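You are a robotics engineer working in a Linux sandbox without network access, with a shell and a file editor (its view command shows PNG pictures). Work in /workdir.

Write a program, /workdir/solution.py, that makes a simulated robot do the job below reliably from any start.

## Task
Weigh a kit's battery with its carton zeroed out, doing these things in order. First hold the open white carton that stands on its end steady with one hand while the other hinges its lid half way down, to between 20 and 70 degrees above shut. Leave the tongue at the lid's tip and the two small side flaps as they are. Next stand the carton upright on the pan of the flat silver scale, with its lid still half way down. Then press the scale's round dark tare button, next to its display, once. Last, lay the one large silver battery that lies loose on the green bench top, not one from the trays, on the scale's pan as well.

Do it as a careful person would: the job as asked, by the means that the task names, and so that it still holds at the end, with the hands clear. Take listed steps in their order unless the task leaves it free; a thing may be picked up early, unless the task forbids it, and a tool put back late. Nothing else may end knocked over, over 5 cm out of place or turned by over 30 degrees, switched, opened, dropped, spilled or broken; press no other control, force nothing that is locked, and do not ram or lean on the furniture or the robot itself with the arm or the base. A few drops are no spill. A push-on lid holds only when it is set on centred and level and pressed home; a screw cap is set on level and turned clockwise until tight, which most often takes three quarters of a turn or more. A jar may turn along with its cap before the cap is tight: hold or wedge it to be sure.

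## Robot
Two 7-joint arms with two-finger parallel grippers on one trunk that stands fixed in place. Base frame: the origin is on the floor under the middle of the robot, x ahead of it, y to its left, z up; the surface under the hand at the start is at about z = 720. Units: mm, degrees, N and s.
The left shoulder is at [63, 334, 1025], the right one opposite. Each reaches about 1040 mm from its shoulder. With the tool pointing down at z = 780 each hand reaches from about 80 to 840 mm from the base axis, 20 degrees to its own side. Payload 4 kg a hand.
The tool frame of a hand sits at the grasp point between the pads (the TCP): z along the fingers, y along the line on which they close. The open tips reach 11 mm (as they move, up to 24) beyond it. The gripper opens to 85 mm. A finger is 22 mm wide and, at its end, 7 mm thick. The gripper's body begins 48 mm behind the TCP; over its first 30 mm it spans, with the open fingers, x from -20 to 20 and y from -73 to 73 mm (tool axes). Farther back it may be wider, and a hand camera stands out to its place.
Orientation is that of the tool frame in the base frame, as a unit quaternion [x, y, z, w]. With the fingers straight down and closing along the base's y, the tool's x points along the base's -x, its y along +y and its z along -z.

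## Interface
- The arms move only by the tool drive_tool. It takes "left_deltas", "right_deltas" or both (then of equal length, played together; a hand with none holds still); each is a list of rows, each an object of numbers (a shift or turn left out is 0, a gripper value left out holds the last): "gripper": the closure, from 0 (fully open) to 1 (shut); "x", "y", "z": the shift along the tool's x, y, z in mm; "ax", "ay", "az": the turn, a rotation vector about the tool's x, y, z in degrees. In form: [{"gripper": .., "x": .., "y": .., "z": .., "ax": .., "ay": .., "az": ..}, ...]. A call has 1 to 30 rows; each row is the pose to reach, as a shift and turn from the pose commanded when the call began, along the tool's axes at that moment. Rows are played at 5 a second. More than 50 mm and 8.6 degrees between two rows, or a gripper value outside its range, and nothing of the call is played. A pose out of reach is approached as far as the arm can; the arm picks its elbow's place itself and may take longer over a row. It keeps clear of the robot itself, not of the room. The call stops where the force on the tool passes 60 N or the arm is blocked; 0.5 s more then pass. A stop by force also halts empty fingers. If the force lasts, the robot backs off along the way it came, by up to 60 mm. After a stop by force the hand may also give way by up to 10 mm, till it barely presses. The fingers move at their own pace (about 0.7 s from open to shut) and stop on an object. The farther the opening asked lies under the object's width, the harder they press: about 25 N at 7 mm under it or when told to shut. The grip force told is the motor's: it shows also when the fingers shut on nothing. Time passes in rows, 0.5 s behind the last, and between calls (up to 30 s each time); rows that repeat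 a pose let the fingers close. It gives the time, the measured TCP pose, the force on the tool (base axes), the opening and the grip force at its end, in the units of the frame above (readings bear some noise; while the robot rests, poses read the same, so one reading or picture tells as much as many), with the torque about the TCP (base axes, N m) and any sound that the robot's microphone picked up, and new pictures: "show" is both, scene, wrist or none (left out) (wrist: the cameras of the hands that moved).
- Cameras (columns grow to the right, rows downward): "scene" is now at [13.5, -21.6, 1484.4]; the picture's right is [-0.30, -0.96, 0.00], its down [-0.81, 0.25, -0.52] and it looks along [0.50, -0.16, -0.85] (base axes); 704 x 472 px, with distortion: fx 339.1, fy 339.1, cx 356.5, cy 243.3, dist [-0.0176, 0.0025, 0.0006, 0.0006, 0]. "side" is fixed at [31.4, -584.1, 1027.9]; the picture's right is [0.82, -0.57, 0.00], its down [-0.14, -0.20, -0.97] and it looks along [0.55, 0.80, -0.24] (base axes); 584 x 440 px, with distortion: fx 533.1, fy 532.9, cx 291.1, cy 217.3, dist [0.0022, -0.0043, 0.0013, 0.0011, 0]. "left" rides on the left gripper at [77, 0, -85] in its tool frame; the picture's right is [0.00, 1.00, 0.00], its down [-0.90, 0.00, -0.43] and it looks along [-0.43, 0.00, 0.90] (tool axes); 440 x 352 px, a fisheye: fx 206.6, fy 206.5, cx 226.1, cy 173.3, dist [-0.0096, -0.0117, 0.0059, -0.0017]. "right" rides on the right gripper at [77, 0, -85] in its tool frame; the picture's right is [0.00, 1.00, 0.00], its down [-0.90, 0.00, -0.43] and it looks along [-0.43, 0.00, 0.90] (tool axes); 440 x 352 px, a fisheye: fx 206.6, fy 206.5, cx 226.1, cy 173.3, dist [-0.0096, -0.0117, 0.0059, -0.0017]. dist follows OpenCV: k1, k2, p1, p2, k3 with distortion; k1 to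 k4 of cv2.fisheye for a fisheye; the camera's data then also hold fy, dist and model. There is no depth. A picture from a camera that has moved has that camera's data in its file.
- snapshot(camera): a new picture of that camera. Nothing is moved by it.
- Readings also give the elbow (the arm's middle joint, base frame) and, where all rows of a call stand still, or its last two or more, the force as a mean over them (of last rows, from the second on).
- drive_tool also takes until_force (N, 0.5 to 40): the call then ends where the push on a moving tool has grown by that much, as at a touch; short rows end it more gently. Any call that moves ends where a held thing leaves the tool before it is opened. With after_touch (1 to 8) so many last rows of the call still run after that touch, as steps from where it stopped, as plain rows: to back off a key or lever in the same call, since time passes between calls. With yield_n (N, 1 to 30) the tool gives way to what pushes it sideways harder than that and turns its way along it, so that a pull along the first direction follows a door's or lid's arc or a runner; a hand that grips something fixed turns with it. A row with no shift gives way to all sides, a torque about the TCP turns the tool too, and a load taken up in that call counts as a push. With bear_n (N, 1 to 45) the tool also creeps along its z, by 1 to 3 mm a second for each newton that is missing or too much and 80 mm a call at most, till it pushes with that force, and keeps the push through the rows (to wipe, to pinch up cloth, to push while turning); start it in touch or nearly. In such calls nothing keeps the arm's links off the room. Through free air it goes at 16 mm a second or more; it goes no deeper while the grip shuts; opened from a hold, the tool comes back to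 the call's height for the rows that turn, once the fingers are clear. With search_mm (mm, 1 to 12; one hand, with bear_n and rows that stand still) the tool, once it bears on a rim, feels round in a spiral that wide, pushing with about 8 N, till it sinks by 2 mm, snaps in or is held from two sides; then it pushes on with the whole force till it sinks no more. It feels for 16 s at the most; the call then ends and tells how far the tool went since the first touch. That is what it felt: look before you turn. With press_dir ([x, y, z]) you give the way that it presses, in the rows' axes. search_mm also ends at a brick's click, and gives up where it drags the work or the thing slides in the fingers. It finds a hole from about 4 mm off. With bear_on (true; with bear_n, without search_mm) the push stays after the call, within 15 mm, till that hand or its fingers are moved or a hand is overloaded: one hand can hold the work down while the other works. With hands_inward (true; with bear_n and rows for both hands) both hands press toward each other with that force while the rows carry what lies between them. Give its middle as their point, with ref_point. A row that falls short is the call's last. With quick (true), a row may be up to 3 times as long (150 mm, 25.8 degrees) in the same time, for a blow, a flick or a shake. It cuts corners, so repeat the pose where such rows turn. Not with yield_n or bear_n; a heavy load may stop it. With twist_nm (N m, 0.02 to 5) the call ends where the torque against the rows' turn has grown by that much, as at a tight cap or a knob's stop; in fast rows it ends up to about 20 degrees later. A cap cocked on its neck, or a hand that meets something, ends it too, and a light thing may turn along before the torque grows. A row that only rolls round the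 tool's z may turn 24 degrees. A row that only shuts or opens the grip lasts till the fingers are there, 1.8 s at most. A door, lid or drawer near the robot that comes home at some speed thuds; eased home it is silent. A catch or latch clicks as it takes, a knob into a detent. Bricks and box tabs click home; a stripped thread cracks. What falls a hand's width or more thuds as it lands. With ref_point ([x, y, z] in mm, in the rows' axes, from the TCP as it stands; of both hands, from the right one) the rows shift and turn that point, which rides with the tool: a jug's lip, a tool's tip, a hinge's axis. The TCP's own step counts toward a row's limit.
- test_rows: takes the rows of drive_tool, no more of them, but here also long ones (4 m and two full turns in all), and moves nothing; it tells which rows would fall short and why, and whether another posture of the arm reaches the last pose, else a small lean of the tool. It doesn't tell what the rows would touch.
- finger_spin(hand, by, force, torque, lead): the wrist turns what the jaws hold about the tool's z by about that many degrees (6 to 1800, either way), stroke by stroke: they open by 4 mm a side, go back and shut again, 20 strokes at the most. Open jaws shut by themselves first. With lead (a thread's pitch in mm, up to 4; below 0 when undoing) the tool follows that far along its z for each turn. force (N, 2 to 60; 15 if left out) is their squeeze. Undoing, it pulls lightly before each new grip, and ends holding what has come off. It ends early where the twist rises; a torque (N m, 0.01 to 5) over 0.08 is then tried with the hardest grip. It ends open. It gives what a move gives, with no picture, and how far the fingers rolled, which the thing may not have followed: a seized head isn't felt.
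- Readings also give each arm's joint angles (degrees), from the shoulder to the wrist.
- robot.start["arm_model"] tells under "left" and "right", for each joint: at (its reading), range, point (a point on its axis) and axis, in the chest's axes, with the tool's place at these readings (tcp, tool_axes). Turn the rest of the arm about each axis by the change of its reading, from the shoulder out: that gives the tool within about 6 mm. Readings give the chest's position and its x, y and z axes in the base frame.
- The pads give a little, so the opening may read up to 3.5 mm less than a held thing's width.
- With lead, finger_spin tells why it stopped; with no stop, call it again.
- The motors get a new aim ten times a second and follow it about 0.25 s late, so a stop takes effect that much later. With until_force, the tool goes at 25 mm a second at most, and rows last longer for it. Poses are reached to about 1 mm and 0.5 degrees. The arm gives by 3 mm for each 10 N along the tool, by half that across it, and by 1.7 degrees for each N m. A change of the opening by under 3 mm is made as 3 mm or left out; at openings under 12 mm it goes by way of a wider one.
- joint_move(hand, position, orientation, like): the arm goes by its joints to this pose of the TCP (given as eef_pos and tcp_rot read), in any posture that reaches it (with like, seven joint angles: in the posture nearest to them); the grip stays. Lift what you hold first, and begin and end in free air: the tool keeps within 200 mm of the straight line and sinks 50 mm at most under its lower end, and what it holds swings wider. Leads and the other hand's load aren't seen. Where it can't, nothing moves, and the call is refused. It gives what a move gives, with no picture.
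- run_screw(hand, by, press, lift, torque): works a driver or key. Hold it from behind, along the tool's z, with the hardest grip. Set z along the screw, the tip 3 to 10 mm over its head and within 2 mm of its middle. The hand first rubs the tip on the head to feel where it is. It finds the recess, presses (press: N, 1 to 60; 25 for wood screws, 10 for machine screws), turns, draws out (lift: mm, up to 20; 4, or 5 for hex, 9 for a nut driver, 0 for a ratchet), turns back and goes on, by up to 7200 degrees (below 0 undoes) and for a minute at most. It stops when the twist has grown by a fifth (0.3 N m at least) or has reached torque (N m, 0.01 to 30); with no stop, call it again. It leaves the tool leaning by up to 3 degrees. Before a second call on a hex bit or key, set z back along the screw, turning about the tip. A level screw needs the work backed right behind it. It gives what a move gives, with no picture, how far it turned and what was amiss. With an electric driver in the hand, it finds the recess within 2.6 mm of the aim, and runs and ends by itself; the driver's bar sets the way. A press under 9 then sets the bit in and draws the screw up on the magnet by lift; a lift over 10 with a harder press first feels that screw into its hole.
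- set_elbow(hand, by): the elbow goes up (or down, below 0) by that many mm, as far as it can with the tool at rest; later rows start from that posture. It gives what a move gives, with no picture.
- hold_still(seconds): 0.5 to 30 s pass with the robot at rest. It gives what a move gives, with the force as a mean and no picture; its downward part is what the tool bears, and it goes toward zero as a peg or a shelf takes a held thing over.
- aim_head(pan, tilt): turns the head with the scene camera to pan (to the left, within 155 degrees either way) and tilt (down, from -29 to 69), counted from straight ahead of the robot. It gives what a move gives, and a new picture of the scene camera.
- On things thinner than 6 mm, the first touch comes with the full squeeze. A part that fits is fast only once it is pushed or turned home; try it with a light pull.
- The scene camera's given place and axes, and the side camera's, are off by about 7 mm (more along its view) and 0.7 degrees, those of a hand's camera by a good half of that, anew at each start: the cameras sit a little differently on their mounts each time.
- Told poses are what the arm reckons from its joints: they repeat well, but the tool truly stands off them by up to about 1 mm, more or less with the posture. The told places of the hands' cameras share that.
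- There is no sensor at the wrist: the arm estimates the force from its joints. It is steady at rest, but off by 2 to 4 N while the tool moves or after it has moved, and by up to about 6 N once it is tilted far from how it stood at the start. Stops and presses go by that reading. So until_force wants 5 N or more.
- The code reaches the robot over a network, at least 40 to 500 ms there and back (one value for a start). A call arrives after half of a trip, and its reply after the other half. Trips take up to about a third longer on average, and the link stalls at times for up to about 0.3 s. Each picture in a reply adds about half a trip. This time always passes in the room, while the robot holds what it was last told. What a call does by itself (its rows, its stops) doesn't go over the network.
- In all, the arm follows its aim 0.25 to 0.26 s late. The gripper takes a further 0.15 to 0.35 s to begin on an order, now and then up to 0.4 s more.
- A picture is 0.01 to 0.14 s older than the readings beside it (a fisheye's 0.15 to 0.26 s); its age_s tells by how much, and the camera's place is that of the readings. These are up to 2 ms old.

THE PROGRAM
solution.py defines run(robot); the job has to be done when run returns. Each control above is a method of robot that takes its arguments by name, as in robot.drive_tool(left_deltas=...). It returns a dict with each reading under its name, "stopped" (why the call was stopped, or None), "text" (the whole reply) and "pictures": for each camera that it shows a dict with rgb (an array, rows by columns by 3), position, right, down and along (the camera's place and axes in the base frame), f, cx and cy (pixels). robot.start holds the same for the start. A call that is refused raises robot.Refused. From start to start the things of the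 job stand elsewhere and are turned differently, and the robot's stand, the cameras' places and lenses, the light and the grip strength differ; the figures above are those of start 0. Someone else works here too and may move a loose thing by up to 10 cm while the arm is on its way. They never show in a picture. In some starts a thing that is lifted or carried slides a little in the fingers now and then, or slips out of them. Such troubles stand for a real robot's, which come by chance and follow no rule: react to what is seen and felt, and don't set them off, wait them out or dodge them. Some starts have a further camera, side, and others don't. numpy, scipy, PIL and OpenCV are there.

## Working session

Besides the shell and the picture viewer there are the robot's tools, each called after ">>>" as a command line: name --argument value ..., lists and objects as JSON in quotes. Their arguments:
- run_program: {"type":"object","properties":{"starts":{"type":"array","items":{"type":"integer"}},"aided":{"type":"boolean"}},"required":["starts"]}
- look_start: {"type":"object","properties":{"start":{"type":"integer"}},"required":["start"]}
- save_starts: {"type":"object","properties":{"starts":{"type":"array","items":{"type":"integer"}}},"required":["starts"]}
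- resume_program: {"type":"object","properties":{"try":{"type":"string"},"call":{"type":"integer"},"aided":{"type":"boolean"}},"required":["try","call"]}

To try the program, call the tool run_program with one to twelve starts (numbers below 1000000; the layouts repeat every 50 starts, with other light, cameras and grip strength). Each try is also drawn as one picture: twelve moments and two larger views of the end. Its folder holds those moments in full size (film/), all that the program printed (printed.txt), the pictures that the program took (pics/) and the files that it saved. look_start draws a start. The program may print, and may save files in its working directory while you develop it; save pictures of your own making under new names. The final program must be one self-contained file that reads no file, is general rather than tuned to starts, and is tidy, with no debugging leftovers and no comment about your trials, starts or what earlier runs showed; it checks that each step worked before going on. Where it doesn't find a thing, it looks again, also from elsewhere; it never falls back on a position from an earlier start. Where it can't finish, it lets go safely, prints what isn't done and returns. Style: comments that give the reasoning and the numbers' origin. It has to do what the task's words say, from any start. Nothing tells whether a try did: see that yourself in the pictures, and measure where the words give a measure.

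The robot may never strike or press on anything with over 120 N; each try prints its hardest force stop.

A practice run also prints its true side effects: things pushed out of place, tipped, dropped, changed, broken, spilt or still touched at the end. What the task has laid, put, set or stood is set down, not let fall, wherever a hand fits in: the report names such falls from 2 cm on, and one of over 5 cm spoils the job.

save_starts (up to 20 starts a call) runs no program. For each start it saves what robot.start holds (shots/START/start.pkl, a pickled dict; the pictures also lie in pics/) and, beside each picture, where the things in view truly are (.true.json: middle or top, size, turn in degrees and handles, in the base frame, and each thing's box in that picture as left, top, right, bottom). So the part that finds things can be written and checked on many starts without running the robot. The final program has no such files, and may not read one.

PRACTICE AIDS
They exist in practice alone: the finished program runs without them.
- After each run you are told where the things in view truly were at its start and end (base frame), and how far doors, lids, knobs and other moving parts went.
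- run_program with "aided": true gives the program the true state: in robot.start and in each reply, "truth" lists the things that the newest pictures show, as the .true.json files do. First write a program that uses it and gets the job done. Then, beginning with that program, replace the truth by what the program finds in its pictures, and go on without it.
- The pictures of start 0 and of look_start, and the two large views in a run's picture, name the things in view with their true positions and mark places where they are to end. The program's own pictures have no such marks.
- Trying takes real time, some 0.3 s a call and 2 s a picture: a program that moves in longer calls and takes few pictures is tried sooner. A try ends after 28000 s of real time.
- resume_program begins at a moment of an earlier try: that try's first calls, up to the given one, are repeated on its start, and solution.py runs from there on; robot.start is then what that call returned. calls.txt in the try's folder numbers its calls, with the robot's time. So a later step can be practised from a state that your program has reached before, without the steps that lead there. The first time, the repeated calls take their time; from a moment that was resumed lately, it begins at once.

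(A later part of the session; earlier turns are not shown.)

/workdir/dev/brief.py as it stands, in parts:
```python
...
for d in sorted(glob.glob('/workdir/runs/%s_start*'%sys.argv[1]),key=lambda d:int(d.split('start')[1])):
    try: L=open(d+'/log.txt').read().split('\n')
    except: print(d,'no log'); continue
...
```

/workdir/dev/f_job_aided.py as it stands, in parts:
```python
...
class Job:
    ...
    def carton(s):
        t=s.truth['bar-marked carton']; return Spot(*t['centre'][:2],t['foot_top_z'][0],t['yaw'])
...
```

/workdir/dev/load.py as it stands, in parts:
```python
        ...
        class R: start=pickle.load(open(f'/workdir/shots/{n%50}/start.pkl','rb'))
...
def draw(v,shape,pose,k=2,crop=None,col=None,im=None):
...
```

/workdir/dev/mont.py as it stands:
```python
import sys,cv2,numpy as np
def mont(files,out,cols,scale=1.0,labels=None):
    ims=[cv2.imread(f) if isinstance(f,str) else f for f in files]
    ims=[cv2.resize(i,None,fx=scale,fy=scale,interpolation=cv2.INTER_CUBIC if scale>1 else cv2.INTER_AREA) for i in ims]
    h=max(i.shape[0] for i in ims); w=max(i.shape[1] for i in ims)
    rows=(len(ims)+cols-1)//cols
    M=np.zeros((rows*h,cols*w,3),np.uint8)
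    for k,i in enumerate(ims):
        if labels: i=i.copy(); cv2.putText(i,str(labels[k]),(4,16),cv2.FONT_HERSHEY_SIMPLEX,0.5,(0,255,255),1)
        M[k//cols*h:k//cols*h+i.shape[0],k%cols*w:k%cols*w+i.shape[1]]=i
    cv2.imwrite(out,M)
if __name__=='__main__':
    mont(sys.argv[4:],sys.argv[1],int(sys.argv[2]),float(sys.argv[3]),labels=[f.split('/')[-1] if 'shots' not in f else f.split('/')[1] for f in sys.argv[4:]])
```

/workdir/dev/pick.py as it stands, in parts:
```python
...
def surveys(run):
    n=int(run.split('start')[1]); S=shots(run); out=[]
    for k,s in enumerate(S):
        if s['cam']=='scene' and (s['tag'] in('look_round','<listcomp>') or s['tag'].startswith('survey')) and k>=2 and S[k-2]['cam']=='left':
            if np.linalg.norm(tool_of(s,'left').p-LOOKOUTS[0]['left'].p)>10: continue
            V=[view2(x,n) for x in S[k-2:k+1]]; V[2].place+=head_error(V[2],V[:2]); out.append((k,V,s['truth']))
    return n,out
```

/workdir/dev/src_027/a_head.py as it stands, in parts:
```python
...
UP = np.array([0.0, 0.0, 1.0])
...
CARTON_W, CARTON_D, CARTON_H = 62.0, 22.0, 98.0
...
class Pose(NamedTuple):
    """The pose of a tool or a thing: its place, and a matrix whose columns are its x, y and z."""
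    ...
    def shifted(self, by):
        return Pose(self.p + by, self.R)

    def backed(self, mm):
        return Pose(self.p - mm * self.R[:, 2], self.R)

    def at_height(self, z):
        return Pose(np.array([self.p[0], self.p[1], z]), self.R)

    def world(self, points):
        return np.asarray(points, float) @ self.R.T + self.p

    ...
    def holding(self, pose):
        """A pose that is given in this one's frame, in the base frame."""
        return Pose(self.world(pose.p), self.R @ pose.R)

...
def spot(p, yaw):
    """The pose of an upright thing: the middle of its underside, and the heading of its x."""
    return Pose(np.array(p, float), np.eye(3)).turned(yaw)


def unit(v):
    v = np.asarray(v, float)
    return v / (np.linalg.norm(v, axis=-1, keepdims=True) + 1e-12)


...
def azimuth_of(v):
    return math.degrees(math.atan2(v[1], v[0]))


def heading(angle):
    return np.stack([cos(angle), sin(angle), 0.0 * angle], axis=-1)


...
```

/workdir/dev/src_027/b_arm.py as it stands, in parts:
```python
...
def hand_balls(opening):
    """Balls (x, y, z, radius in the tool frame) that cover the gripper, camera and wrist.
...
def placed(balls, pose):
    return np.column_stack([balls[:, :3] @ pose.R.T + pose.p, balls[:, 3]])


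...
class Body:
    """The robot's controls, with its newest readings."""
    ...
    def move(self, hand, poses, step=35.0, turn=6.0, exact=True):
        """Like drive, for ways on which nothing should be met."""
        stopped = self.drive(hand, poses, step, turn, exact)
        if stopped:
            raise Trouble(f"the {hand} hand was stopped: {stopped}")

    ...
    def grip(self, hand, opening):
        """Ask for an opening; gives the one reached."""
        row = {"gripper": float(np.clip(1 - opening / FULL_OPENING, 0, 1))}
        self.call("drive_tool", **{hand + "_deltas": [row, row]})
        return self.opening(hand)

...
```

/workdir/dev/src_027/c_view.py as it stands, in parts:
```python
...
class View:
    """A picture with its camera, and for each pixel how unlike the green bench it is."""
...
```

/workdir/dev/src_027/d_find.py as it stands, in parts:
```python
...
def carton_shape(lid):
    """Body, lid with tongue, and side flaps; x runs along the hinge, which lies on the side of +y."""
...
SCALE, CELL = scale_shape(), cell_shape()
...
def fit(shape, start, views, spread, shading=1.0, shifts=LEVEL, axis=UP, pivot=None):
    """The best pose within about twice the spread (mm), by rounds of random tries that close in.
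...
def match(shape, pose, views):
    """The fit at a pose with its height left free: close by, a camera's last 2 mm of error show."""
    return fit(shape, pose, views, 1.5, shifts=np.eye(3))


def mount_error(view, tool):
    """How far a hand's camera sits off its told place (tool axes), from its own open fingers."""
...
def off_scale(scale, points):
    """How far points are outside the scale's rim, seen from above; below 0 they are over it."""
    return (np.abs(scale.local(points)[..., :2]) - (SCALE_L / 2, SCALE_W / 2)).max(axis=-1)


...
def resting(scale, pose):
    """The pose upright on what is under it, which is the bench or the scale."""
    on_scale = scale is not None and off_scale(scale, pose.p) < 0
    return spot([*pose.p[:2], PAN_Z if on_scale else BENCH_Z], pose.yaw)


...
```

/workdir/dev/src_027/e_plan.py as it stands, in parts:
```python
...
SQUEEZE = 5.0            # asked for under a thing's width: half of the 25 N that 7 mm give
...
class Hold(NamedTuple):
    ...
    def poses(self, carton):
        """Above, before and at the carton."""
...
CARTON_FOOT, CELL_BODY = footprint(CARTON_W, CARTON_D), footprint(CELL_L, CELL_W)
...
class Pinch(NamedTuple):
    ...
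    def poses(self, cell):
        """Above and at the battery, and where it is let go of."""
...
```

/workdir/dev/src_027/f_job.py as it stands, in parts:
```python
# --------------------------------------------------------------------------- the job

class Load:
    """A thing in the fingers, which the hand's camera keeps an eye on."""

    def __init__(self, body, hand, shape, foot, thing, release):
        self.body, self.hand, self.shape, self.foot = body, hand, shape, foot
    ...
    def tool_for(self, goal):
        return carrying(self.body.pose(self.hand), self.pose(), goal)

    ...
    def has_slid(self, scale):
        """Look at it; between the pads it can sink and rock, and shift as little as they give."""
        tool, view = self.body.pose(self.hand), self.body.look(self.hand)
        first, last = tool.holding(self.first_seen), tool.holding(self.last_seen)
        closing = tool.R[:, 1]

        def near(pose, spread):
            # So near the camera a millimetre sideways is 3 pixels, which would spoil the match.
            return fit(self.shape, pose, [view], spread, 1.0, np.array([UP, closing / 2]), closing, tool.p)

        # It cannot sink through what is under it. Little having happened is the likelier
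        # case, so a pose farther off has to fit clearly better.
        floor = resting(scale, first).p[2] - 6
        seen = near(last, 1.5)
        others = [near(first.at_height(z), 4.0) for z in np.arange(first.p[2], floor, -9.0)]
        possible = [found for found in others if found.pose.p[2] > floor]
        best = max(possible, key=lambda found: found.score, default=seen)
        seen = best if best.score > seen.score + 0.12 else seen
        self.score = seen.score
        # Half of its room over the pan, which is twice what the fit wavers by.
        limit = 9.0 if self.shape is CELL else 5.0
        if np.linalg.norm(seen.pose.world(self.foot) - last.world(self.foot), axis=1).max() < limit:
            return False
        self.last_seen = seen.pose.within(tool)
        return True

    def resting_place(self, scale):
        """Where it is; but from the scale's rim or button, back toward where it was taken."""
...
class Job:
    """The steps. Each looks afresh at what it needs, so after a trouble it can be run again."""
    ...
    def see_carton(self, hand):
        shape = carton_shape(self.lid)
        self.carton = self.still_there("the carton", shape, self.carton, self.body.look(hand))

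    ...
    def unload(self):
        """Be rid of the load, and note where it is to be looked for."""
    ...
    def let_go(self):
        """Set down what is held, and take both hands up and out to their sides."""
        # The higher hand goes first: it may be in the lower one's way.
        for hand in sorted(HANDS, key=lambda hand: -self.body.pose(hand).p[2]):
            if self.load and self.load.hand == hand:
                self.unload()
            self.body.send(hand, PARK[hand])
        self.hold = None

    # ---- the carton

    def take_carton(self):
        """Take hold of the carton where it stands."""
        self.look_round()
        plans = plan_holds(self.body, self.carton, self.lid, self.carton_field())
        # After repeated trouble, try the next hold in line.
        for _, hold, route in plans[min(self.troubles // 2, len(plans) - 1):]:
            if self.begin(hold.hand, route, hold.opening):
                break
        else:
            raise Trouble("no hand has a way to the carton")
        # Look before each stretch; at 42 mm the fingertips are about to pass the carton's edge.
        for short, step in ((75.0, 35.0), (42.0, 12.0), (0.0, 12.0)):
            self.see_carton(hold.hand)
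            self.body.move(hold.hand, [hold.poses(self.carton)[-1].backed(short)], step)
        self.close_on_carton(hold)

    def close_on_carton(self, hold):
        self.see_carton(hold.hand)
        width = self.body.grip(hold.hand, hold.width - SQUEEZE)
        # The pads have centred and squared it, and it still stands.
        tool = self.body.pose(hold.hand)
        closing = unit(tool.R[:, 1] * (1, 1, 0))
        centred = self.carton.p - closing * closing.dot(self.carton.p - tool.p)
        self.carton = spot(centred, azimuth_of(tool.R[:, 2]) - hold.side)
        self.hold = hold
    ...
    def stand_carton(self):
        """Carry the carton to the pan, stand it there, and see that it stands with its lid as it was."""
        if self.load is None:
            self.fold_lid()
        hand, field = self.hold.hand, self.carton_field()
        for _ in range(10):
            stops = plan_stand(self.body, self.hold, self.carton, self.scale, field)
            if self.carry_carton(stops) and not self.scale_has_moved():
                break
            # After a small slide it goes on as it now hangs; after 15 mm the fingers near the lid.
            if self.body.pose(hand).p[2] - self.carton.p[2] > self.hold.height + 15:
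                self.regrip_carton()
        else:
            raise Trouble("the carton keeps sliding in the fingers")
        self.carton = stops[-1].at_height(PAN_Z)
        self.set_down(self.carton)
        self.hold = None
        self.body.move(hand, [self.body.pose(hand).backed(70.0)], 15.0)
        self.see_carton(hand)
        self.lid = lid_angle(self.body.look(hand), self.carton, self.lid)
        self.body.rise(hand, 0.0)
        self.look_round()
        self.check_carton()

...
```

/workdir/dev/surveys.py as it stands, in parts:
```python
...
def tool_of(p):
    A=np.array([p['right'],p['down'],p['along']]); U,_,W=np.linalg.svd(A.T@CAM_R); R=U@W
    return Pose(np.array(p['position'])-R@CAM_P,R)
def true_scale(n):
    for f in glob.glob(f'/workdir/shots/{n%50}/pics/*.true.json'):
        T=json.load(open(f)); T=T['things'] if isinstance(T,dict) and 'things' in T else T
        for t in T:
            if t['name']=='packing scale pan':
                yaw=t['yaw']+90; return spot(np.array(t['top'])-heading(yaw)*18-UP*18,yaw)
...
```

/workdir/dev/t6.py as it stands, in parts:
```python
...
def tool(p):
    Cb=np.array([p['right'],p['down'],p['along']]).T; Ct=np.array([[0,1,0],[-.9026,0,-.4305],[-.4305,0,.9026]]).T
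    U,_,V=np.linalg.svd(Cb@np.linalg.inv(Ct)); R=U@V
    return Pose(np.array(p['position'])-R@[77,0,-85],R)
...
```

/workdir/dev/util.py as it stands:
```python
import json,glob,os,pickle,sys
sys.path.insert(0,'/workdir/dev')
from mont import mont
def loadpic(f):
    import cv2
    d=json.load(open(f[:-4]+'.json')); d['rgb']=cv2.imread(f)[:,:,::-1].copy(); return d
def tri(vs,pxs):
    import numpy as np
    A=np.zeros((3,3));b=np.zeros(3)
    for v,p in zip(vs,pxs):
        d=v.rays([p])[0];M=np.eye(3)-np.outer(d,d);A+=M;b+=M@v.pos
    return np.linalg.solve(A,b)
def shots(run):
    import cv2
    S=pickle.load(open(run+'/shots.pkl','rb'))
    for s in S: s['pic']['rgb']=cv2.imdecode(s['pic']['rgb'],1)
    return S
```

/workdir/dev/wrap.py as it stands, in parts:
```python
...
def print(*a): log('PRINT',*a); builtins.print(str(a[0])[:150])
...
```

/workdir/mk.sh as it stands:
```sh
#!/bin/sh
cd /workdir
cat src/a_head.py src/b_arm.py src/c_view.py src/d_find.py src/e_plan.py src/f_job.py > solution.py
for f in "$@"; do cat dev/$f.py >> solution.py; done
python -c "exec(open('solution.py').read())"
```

```bash
cd /workdir; cat > solution.py <<'E'
import numpy as np
def run(robot):
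    r=robot.snapshot(camera="right")
    print(r["right_eef_pos"], r["right_opening"], r["right_grasp_force"], r["right_ft_force"])
    for t in r["truth"]:
        if "bar-marked" in t["name"]: print(t)
E
sed -n 60,90p runs/027_start206/calls.txt | tr '\n' ';'; cat dev/load.py; cat dev/slip.py | head -60
```

```text
60 114.5 s drive_tool;61 114.8 s test_rows;62 117.3 s drive_tool;63 119.1 s drive_tool;64 119.4 s snapshot;65 120.0 s test_rows;66 121.6 s drive_tool;67 121.8 s snapshot;68 124.0 s drive_tool;69 124.3 s snapshot;70 124.9 s test_rows;71 127.0 s drive_tool;72 127.2 s snapshot;73 128.0 s test_rows;74 130.4 s drive_tool;75 130.7 s snapshot;76 131.5 s test_rows;77 133.1 s drive_tool;78 133.4 s test_rows;79 135.8 s drive_tool;80 137.6 s drive_tool;81 137.9 s snapshot;82 138.5 s test_rows;83 140.3 s drive_tool;84 140.5 s snapshot;85 143.1 s drive_tool;86 143.5 s snapshot;87 146.0 s drive_tool;88 148.8 s drive_tool;89 160.0 s joint_move;90 165.0 s joint_move;import time
for f in ('a_head','b_arm','c_view','d_find','e_plan'):
    import os
    if os.path.exists(f'/workdir/src/{f}.py'): exec(open(f'/workdir/src/{f}.py').read())
exec(open('/workdir/dev/util.py').read())
np.set_printoptions(precision=1,suppress=True,linewidth=200)
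def t_carton(T):
    t=T['bar-marked carton']; return spot([*t['centre'][:2],t['foot_top_z'][0]],t['yaw'])
def t_scale(T):
    t=T['packing scale pan']; yaw=t['yaw']+90; return spot(np.array(t['top'])-heading(yaw)*18-UP*18,yaw)
def t_cell(T):
    t=T['large battery']; return spot([*(np.array(t['centre'])-heading(t['yaw'])*16)[:2],t['foot_top_z'][0]],t['yaw'])
def t_lid(T): return T['bar-marked carton lid']['now']
def err(a,b): return np.r_[a.p-b.p,wrap(a.yaw-b.yaw)]
_b={}
def body_of(n):
    if n not in _b:
        class R: start=pickle.load(open(f'/workdir/shots/{n%50}/start.pkl','rb'))
        _b[n]=Body(R)
    return _b[n]
def view_of(s,n):
    b=body_of(n); st=s['state']
    if 'left_eef_pos' not in st: return View(s['pic'],np.zeros((0,4)))
    b.state=st; p=dict(s['pic'])
    if s['cam'] in HANDS:
        h=s['cam']
        if (n,h) not in _m:
            b.state=b.robot.start; _m[n,h]=mount_error(View(b.state['pictures'][h],np.zeros((0,4))),b.pose(h)); b.state=st
        p['position']=np.array(p['position'])+b.pose(h).R@_m[n,h]
    return View(p,np.vstack([b.balls(h) for h in HANDS]))
_m={}
def draw(v,shape,pose,k=2,crop=None,col=None,im=None):
    if im is None: im=cv2.resize(v.rgb.astype(np.uint8)[:,:,::-1],None,fx=k,fy=k,interpolation=cv2.INTER_CUBIC)
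    pr=shape.probes(v,pose,0.4)
    px=(v.project(pose.world((pr.inner+pr.outer)/2))+.5)*k-.5
    for p,o in zip(px,pr.outline): cv2.circle(im,(int(round(p[0])),int(round(p[1]))),1,col or ((0,0,255) if o else (255,128,0)),-1)
    if crop:
        c=(px.min(0)+px.max(0))/2 if len(px) else np.array(im.shape[1::-1])/2
        im=cv2.getRectSubPix(im,(crop,crop),(float(round(c[0])),float(round(c[1]))))
    return im
def hmap(taken):
    H=(taken*np.arange(1,13)).max(2)
    return cv2.applyColorMap((H[::-1,::-1]*21).astype(np.uint8),cv2.COLORMAP_JET)
def survey_of(r,tag='survey'):
    n=int(r.split('start')[1]); S=[s for s in shots(r) if s['tag']==tag][:3]; V=[view_of(s,n) for s in S]
    if not V: return n,None,None,None
    e=head_error(V[0],V[1:]); V[0].place=V[0].place+e
    return n,V,S[-1]['truth'],e

# ---- practice only: let the battery fall at a chosen distance from the scale's rim
DROP={DROPS}
_take=Job.take_cell; _drive=Body.drive; ARMED=[None]; _run2=run
def take(self,hand,flip):
    _take(self,hand,flip)
    if ARMED[0] is not None: ARMED[1:]=[self]
Job.take_cell=take
def drive(self,hand,poses,*a,**k):
    if len(ARMED)>1 and ARMED[0] is not None and ARMED[1].load is not None:
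        job=ARMED[1]; here=self.pose(hand); held=job.load.pose()
        for p in in_steps([here,*poses],1.0,1.0):
            if off_scale(job.scale,carrying(held,here,p).p)<ARMED[0]:
                r=_drive(self,hand,[p],*a,**k)
                if r: return r
                self.grip(hand,CELL_W+4); self.grip(hand,CELL_W-SQUEEZE); self.look(hand); log('DROPPED',ARMED[0],_t()); ARMED[0]=None
                return 'dropped'
    return _drive(self,hand,poses,*a,**k)
Body.drive=drive
def run(robot):
    c={t['name']:t for t in robot.start['truth']}['bar-marked carton']['centre']
    ARMED[0]=min(DROP.items(),key=lambda kv:np.hypot(kv[0][0]-c[0],kv[0][1]-c[1]))[1]
    _run2(robot)
```

>>> resume_program --try "027_start206" --call 75 --aided true

```text
start 206: the program crashed; ended at 131 s after 1 calls; force stops 0; side effects: carton is still touched; picture: runs/028_start206/film.png
truly, at the start (base frame, mm): bar-marked carton middle [399.0, -27.0, 769.0], turned -14.0 degrees; bar-marked carton lid middle [403.0, -12.0, 827.0], turned to 118.0 degrees (shut 0.0, open 150.0); packing scale pan top [618.0, 130.0, 738.0], turned -90.0 degrees; packing scale tare button middle [514.0, 75.0, 739.0], slid to -0.0 (shut 0.0, open 2.0); large battery middle [436.0, -130.0, 724.0], turned 11.0 degrees; kit tub lid middle [560.0, -335.0, 826.0], turned 90.0 degrees; sealed kit carton middle [530.0, 350.0, 731.0], turned 170.0 degrees; bar-marked carton tongue middle [404.0, -5.0, 841.0], turned to 106.0 degrees (shut 18.0, open 108.0); clear kit tub middle [560.0, -335.0, 770.0], turned 90.0 degrees; bar-marked carton plain-side flap middle [431.0, -33.0, 824.0], turned to 100.0 degrees (shut 0.0, open 120.0); packing scale middle [600.0, 130.0,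 729.0], turned -90.0 degrees; bar-marked carton seam-side flap middle [368.0, -17.0, 824.0], turned to 100.0 degrees (shut 0.0, open 120.0); sealed kit carton middle [520.0, 480.0, 731.0], turned -175.0 degrees; ink pad middle [580.0, -150.0, 728.0], turned 90.0 degrees; rubber stamp middle [530.0, -30.0, 759.0], turned 95.0 degrees; black parts bag middle [718.0, 431.0, 742.0]
truly, at the end (base frame, mm): bar-marked carton middle [428.0, 185.0, 770.0], turned 2.0 degrees; bar-marked carton lid middle [428.0, 189.0, 826.0], turned to 46.5 degrees (shut 0.0, open 150.0); packing scale pan top [618.0, 130.0, 738.0], turned -90.0 degrees; packing scale tare button middle [514.0, 75.0, 739.0], slid to -0.0 (shut 0.0, open 2.0); large battery middle [436.0, -130.0, 724.0], turned 11.0 degrees; bar-marked carton seam-side flap middle [396.0, 186.0, 824.0], turned to 99.2 degrees (shut 0.0, open 120.0); bar-marked carton tongue middle [429.0, 178.0, 837.0], turned to 106.2 degrees (shut 18.0, open 108.0); bar-marked carton plain-side flap middle [460.0, 188.0, 824.0], turned to 99.2 degrees (shut 0.0, open 120.0); packing scale middle [600.0, 130.0, 729.0], turned -90.0 degrees; sealed kit carton middle [530.0, 350.0, 731.0], turned 170.0 degrees; rubber stamp middle [530.0, -30.0, 759.0], turned 95.0 degrees; tester power switch middle [355.0, 647.0, 768.0], slid to -0.0 (shut 0.0, open 12.0); test key middle [354.0, 702.0, 765.0], slid to -0.0 (shut 0.0, open 4.0); sealed kit carton middle [520.0, 480.0, 731.0], turned -175.0 degrees; charger tester middle [330.0, 700.0, 746.0], turned 90.0 degrees; parts scoop middle [720.0, -15.0, 741.0], turned -175.0 degrees
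truly, parts that move: bar-marked carton lid turns from 0 (shut) to 150 (open) degrees: 118 at the start, 43.9 to 118 on the way, 46.5 at the end; packing scale tare button slides from 0 (shut) to 2 (open) mm: -0 at the start, -0 to -0 on the way, -0 at the end; bar-marked carton tongue turns from 18 (shut) to 108 (open) degrees: 106 at the start, 106 to 106.2 on the way, 106.2 at the end; bar-marked carton plain-side flap turns from 0 (shut) to 120 (open) degrees: 100 at the start, 99.2 to 100 on the way, 99.2 at the end; bar-marked carton seam-side flap turns from 0 (shut) to 120 (open) degrees: 100 at the start, 99.2 to 100 on the way, 99.2 at the end; tester power switch slides from 0 (shut) to 12 (open) mm: -0 at the start, -0 to -0 on the way, -0 at the end; test key slides from 0 (shut) to 4 (open) mm: -0 at the start, -0 to -0 on the way, -0 at the end
Traceback (most recent call last):
  File "solution.py", line 4, in run
    print(r["right_eef_pos"], r["right_opening"], r["right_grasp_force"], r["right_ft_force"])
          ~^^^^^^^^^^^^^^^^^
KeyError: 'right_eef_pos'
```

```bash
cd /workdir; cat > solution.py <<'E'
import numpy as np
def run(robot):
    s=robot.start
    print({k:s.get(k) for k in ("right_eef_pos","right_opening","right_grasp_force","right_ft_force","stopped")})
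    r=robot.snapshot(camera="right")
    for t in r["truth"]:
        if t["name"]=="bar-marked carton": print(t)
E
grep -n "def resting" -A12 src/d_find.py; ls runs/*/shots.pkl | wc -l; ls runs/*/shots.pkl | cut -d/ -f2 | cut -d_ -f1 | uniq -c; cat dev/util.py
```

```text
240:def resting(scale, pose):
241-    """The pose upright on what is under it, which is the bench or the scale."""
242-    on_scale = scale is not None and off_scale(scale, pose.p) < 0
243-    return spot([*pose.p[:2], PAN_Z if on_scale else BENCH_Z], pose.yaw)
244-
245-
246-def any_way_round(shape, views, poses, shading):
247-    """Fits near the best of the poses, and near the best that faces the other way."""
248-    # A first guess lies up to 25 mm off; the fit that follows makes up the last 5.
249-    shifts = np.array([(x, y, 0) for x in range(-20, 21, 4) for y in range(-20, 21, 4)])
250-    rough = []
251-    for pose in poses:
252-        probes = [shape.probes(view, pose, 5.0) for view in views]
91
      1 006
      6 007
     12 008
      4 009
      8 010
      9 011
      6 012
      4 013
     10 014
     12 015
      8 016
      6 017
      4 018
      1 020
import json,glob,os,pickle,sys
sys.path.insert(0,'/workdir/dev')
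from mont import mont
def loadpic(f):
    import cv2
    d=json.load(open(f[:-4]+'.json')); d['rgb']=cv2.imread(f)[:,:,::-1].copy(); return d
def tri(vs,pxs):
    import numpy as np
    A=np.zeros((3,3));b=np.zeros(3)
    for v,p in zip(vs,pxs):
        d=v.rays([p])[0];M=np.eye(3)-np.outer(d,d);A+=M;b+=M@v.pos
    return np.linalg.solve(A,b)
def shots(run):
    import cv2
    S=pickle.load(open(run+'/shots.pkl','rb'))
    for s in S: s['pic']['rgb']=cv2.imdecode(s['pic']['rgb'],1)
    return S
```

>>> resume_program --try "027_start206" --call 83 --aided true

```text
start 206: the program ran to its end; ended at 141 s after 1 calls; force stops 0; side effects: carton flap l is still touched; picture: runs/029_start206/film.png
truly, at the start (base frame, mm): bar-marked carton middle [399.0, -27.0, 769.0], turned -14.0 degrees; bar-marked carton lid middle [403.0, -12.0, 827.0], turned to 118.0 degrees (shut 0.0, open 150.0); packing scale pan top [618.0, 130.0, 738.0], turned -90.0 degrees; packing scale tare button middle [514.0, 75.0, 739.0], slid to -0.0 (shut 0.0, open 2.0); large battery middle [436.0, -130.0, 724.0], turned 11.0 degrees; kit tub lid middle [560.0, -335.0, 826.0], turned 90.0 degrees; sealed kit carton middle [530.0, 350.0, 731.0], turned 170.0 degrees; bar-marked carton tongue middle [404.0, -5.0, 841.0], turned to 106.0 degrees (shut 18.0, open 108.0); clear kit tub middle [560.0, -335.0, 770.0], turned 90.0 degrees; bar-marked carton plain-side flap middle [431.0, -33.0, 824.0], turned to 100.0 degrees (shut 0.0, open 120.0); packing scale middle [600.0, 130.0, 729.0], turned -90.0 degrees; bar-marked carton seam-side flap middle [368.0, -17.0, 824.0], turned to 100.0 degrees (shut 0.0, open 120.0); sealed kit carton middle [520.0, 480.0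, 731.0], turned -175.0 degrees; ink pad middle [580.0, -150.0, 728.0], turned 90.0 degrees; rubber stamp middle [530.0, -30.0, 759.0], turned 95.0 degrees; black parts bag middle [718.0, 431.0, 742.0]
truly, at the end (base frame, mm): bar-marked carton middle [434.0, 190.0, 774.0], turned 4.0 degrees; bar-marked carton lid middle [425.0, 200.0, 827.0], turned to 40.3 degrees (shut 0.0, open 150.0); packing scale pan top [618.0, 130.0, 738.0], turned -90.0 degrees; packing scale tare button middle [514.0, 75.0, 739.0], slid to -0.0 (shut 0.0, open 2.0); large battery middle [436.0, -130.0, 724.0], turned 11.0 degrees; bar-marked carton seam-side flap middle [389.0, 196.0, 818.0], turned to 150.2 degrees (shut 0.0, open 120.0); bar-marked carton tongue middle [424.0, 189.0, 839.0], turned to 106.1 degrees (shut 18.0, open 108.0); bar-marked carton plain-side flap middle [457.0, 201.0, 832.0], turned to 99.1 degrees (shut 0.0, open 120.0); sealed kit carton middle [530.0, 350.0, 731.0], turned 170.0 degrees; packing scale middle [600.0, 130.0, 729.0], turned -90.0 degrees; rubber stamp middle [530.0, -30.0, 759.0], turned 95.0 degrees; tester power switch middle [355.0, 647.0, 768.0], slid to -0.0 (shut 0.0, open 12.0); sealed kit carton middle [520.0, 480.0, 731.0], turned -175.0 degrees; test key middle [354.0, 702.0, 765.0], slid to -0.0 (shut 0.0, open 4.0); charger tester middle [330.0, 700.0, 746.0], turned 90.0 degrees; parts scoop middle [720.0, -15.0, 741.0], turned -175.0 degrees
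truly, parts that move: bar-marked carton lid turns from 0 (shut) to 150 (open) degrees: 118 at the start, 40.2 to 118 on the way, 40.3 at the end; packing scale tare button slides from 0 (shut) to 2 (open) mm: -0 at the start, -0 to -0 on the way, -0 at the end; bar-marked carton tongue turns from 18 (shut) to 108 (open) degrees: 106 at the start, 106 to 106.2 on the way, 106.1 at the end; bar-marked carton plain-side flap turns from 0 (shut) to 120 (open) degrees: 100 at the start, 99.1 to 100 on the way, 99.1 at the end; bar-marked carton seam-side flap turns from 0 (shut) to 120 (open) degrees: 100 at the start, 99.1 to 150.2 on the way, 150.2 at the end; tester power switch slides from 0 (shut) to 12 (open) mm: -0 at the start, -0 to -0 on the way, -0 at the end; test key slides from 0 (shut) to 4 (open) mm: -0 at the start, -0 to -0 on the way, -0 at the end
{'right_eef_pos': [418.8, 193.3, 787.8], 'right_opening': 61.9, 'right_grasp_force': 0.0, 'right_ft_force': [-8.1, -0.8, 22.8], 'stopped': None}
{'name': 'bar-marked carton', 'centre': [434.0, 190.0, 774.0], 'size': [62.0, 22.0, 98.0], 'yaw': 4.0, 'tilt': 12, 'foot_top_z': [719.0, 828.0]}
```

```bash
cd /workdir; ./mk.sh; cat > dev/t16.py <<'E'
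exec(open('/workdir/dev/surveys.py').read())
exec(open('/workdir/src/f_job.py').read())
Pose.tilt=property(lambda self: math.degrees(math.acos(min(1.0, self.R[2, 2]))))
def _f(p): return '(%.0f %.0f %.0f y%.0f t%.0f)'%(*p.p,p.yaw,p.tilt)
class Fake:
    def __init__(s,run,hand):
        s.run,s.hand=run,hand; q=loadpic(run+f'/pics/000_{hand}.png'); s.m=mount_error(View(q,np.zeros((0,4))),tool_of(q)); s.open=20
    def at(s,k): s.pic=loadpic(s.run+f'/pics/{k:03d}_{s.hand}.png'); s.tool=tool_of(s.pic)
    def pose(s,h): return s.tool
    def opening(s,h): return s.open
    def look(s,h):
        v=View(s.pic,placed(hand_balls(s.open),s.tool)); v.place+=s.tool.R@s.m; return v
if __name__=='__main__':
    b=Fake('/workdir/runs/027_start206','right'); sc=true_scale(206)
    b.at(83); t=b.tool; az=azimuth_of(t.R[:,2])
    c=spot([*(t.p+heading(az)*13)[:2],720],az)
    L=Load(b,'right',carton_shape(46.5),CARTON_FOOT,c,62); print(_f(L.pose()),L.score)
    for k in (87,90):
        b.at(k); print(k,L.has_slid(sc),_f(L.pose()),L.score)
    v=b.look('right'); tool=b.tool; closing=tool.R[:,1]; first=tool.holding(L.first_seen)
    r=fit(L.shape,first.at_height(720+first.p[2]-L.body.tool.holding(L.first_seen).holding(L.truly).p[2]),[v],5.0,1.0,np.array([np.cross(closing,UP),closing/2,UP/3]),UP)
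    print('upright',_f(r.pose.holding(L.truly)),r.score)
    ims=[draw(v,L.shape,tool.holding(L.last_seen)),draw(v,L.shape,r.pose)]
    place=L.resting_place(sc); print(_f(place),L.tool_for(place).p)
    b.at(97); b.open=62; v=b.look('right'); f=fit(L.shape,place,[v],4.0); print(_f(f.pose),f.score,match(L.shape,f.pose,[v]).score); ims.append(draw(v,L.shape,f.pose))
    mont(ims,'/workdir/dev/m.png',3,0.6)
E
python dev/t16.py
```

```text
(424 162 720 y-6 t0) 0.5699927349813402
87 False (424 161 748 y-6 t0) 0.5245978692740423
90 True (441 185 718 y2 t4) 0.6337921406137605
upright (432 185 720 y2 t0) 0.6277017395707402
(441 185 720 y2 t0) [430.7 184.4 801.2]
(434 186 720 y4 t0) 0.6980909145105997 0.7086233145329576
```

View /workdir/dev/m.png

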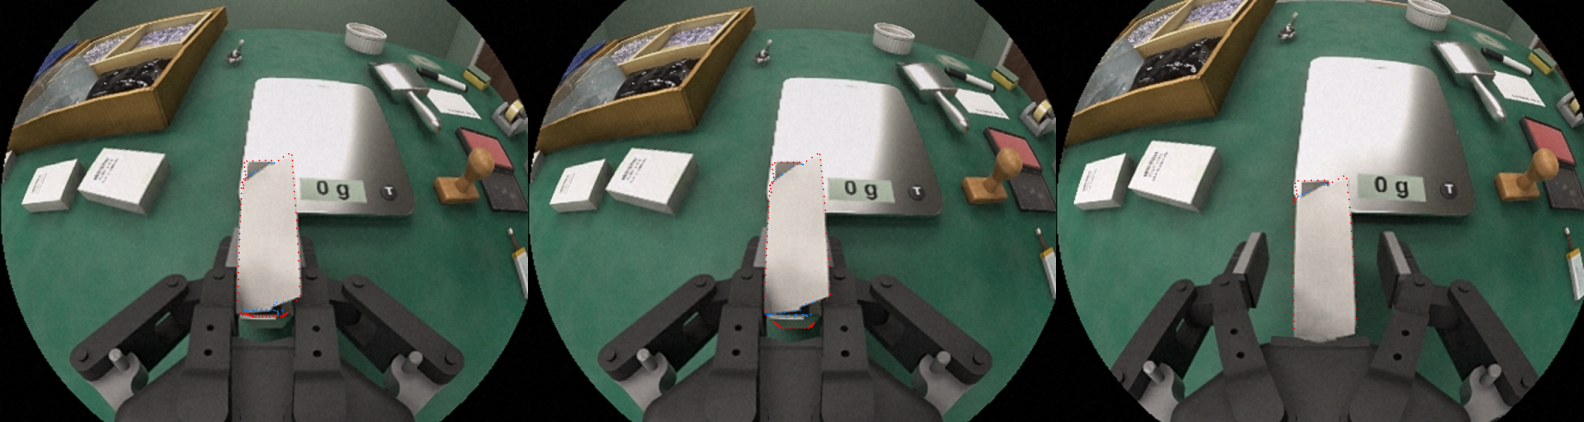

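```bash
cd /workdir; grep -H "slid #" runs/*/log.txt | grep " C(" | sed 's/runs\///; s/\/log.txt//; s/ S(.*//' | tail -60; echo; grep -c "regrip_carton" runs/*/log.txt | grep -v ":0" | tr '\n' ' '
```

```text
010_start10:  146 slid #26 (687 162 743 y149 t1) 0.48 exp (687 162 748 y149 t0) C(689 162 747 y149 t1)
010_start10:  152 slid #28 (689 160 743 y138 t1) 0.42 exp (690 159 747 y138 t0) C(691 158 751 y138 t0)
010_start10:  158 slid #30 (693 156 753 y127 t1) 0.57 exp (692 157 748 y127 t0) C(694 156 756 y127 t1)
010_start5:   83 slid #15 (484 45 720 y168 t1) 0.81 exp (484 44 748 y168 t0) C(484 43 720 y168 t0)
014_start15:  112 slid #24 (606 159 743 y106 t1) 0.66 exp (605 159 748 y106 t0) C(606 160 746 y106 t0)
014_start17:   85 slid #19 (624 183 744 y-128 t3) 0.67 exp (621 185 748 y-128 t0) C(623 184 745 y-128 t4)
015_start24:   88 slid #20 (566 185 754 y25 t1) 0.46 exp (565 184 748 y25 t0) C(565 184 747 y25 t0)
015_start24:   92 slid #22 (553 185 740 y21 t0) 0.44 exp (554 186 748 y21 t0) C(553 186 741 y21 t1)
015_start26:  112 slid #21 (570 134 741 y-138 t0) 0.63 exp (570 134 748 y-138 t0) C(571 135 743 y-138 t0)
015_start51:   99 slid #14 (409 89 723 y72 t2) 0.70 exp (410 92 748 y72 t0) C(408 87 720 y72 t0)
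016_start17:   96 slid #21 (624 206 741 y-153 t1) 0.67 exp (624 206 749 y-153 t0) C(627 208 742 y-154 t1)
018_start22:  114 slid #23 (705 206 753 y72 t2) 0.46 exp (705 205 748 y72 t0) C(705 205 745 y72 t0)
020_start100:   85 slid #22 (644 167 741 y-168 t4) 0.48 exp (641 166 748 y-168 t0) C(640 166 741 y-168 t2)
020_start100:   87 slid #23 (645 168 743 y-168 t0) 0.40 exp (645 168 749 y-168 t0) C(644 167 748 y-169 t2)
020_start100:   89 slid #24 (645 168 753 y-168 t0) 0.50 exp (646 168 748 y-168 t0) C(645 167 753 y-169 t2)

runs/009_start0/log.txt:1 runs/010_start5/log.txt:2 runs/015_start51/log.txt:2 
```

```bash
cd /workdir; python - <<'E'
p='src/f_job.py'; s=open(p).read()
old='''        seen = best if best.score > seen.score + 0.12 else seen
        self.score = seen.score
'''
new='''        seen = best if best.score > seen.score + 0.12 else seen
        # A carton that has sunk all the way stands, and is dragged toward the palm. From above
        # that looks like rocking, but righting it would then take the palm over its flap.
        if self.shape is not CELL and seen.pose.p[2] < min(floor + 12, first.p[2] - MOST_SLIDE):
            under_top = spot(seen.pose.world(UP * CARTON_H), seen.pose.yaw)
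            seen = fit(self.shape, resting(scale, under_top), [view], 4.0)
        self.score = seen.score
'''
assert old in s; s=s.replace(old,new)
old='''# --------------------------------------------------------------------------- the job

class Load:'''
new='''# --------------------------------------------------------------------------- the job

MOST_SLIDE = 15.0        # once the carton has sunk by more, the fingers near its lid


class Load:'''
assert old in s; s=s.replace(old,new)
old='''        # Look before each stretch; at 42 mm the fingertips are about to pass the carton's edge.
        for short, step in ((75.0, 35.0), (42.0, 12.0), (0.0, 12.0)):
            self.see_carton(hold.hand)
            self.body.move(hold.hand, [hold.poses(self.carton)[-1].backed(short)], step)
        self.close_on_carton(hold)

    def close_on_carton(self, hold):
        self.see_carton(hold.hand)
        width ='''
new='''        self.see_carton(hold.hand)
        self.body.move(hold.hand, [hold.poses(self.carton)[-1].backed(75.0)])
        self.close_on_carton(hold)

    def close_on_carton(self, hold):
        """Come in along the fingers, so that the palm never goes down over the carton's top, and grip."""
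        # Look before each stretch; at 42 mm the fingertips are about to pass the carton's edge.
        for short in (42.0, 0.0):
            self.see_carton(hold.hand)
            self.body.move(hold.hand, [hold.poses(self.carton)[-1].backed(short)], 12.0)
        self.see_carton(hold.hand)
        width ='''
assert old in s; s=s.replace(old,new)
old='''        self.unload()
        self.see_carton(self.hold.hand)
        self.body.move(self.hold.hand, [self.hold.poses(self.carton)[-1]], 10.0, 4.0)
        self.close_on_carton(self.hold)
'''
new='''        self.unload()
        self.body.move(self.hold.hand, [self.body.pose(self.hold.hand).backed(42.0)], 12.0)
        self.close_on_carton(self.hold)
'''
assert old in s; s=s.replace(old,new)
old='''            # After a small slide it goes on as it now hangs; after 15 mm the fingers near the lid.
            if self.body.pose(hand).p[2] - self.carton.p[2] > self.hold.height + 15:
'''
new='''            # After a small slide it goes on as it now hangs.
            if self.body.pose(hand).p[2] - self.carton.p[2] > self.hold.height + MOST_SLIDE:
'''
assert old in s; s=s.replace(old,new)
open(p,'w').write(s)
E
python dev/t16.py; cat dev/mkslip.py; grep -n "def lid_angle" -A28 src/d_find.py
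```

```text
(424 162 720 y-6 t0) 0.5699927349813402
87 False (424 161 748 y-6 t0) 0.5245978692740423
90 True (432 184 721 y2 t0) 0.6200248700343982
upright (432 185 720 y2 t0) 0.6277017395707402
(432 184 720 y2 t0) [424.8 184.  796.8]
(434 186 720 y2 t0) 0.6975306407470072 0.7155285755123568
import sys
exec(open('/workdir/dev/pick.py').read().replace("__name__=='__main__'","False"))
D={}
for a in sys.argv[1:]:
    n,d=map(int,a.split(':')); c=t_carton({t['name']:t for t in things_of(n)}); D[(int(c.p[0]),int(c.p[1]))]=d
os.system('./mk.sh wrap'); open('solution.py','a').write(open('dev/slip.py').read().replace('{DROPS}',repr(D))); print(D)
388:def lid_angle(view, carton, expected):
389-    """The lid's angle above shut that fits the picture best."""
390-    # The carton's place may be off by up to 3 mm, which would pass for many degrees.
391-    places = carton.p + np.mgrid[-3:4, -3:4, -3:4].reshape(3, -1).T
392-    turns = np.tile(carton.R, (len(places), 1, 1))
393-
394-    def score(lid):
395-        probes = carton_shape(lid).probes(view, carton, 0.0)
396-        # Summed, not averaged: a lid that explains more pixels of edge is the likelier one.
397-        explained = (agreement([view], [probes], places, turns).max() - NEAR_MATCH) * probes.weight.sum()
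398-        # White on white, two angles may fit nearly alike. What is expected decides only
399-        # then: it is worth 20 pixels at most, of the 200 or so that the right angle explains.
400-        return explained - min(20.0, 0.6 * abs(lid - expected))
401-
402-    rough = max(range(0, 136, 3), key=score)
403-    return float(max((rough - 1, rough, rough + 1), key=score))
404-
405-
```

```bash
cd /workdir; cat > dev/cslip.py <<'E'

# ---- practice only: let the carton sink to the bench in chosen legs and be left behind by some mm
LEGS={2:10.0,5:14.0,8:4.0}; NLEG=[0]; JOB=[None]
_cc=Job.carry_carton; _drive=Body.drive
def cc(self,stops):
    JOB[0]=self
    try: return _cc(self,stops)
    finally: JOB[0]=None
Job.carry_carton=cc
def drive(self,hand,poses,*a,**k):
    job=JOB[0]
    r=_drive(self,hand,poses,*a,**k)
    if job is not None and k.get('until_force')==12 and not r:
        NLEG[0]+=1
        if NLEG[0] in LEGS and off_scale(job.scale,job.load.pose().world(CARTON_FOOT)).min()>20:
            w=job.hold.width; t=self.pose(hand)
            self.grip(hand,w+4); _drive(self,hand,[t.shifted(unit(t.R[:,2]*(1,1,0))*LEGS[NLEG[0]])],5.0); self.grip(hand,w-SQUEEZE)
            self.look(hand); log('DROPPED',LEGS[NLEG[0]],_t('CL'))
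    return r
Body.drive=drive
E
./mk.sh wrap cslip; python dev/lint.py | tail -3
```

```text
long 2046 133
long 2063 131
2067 lines 101559 chars
```

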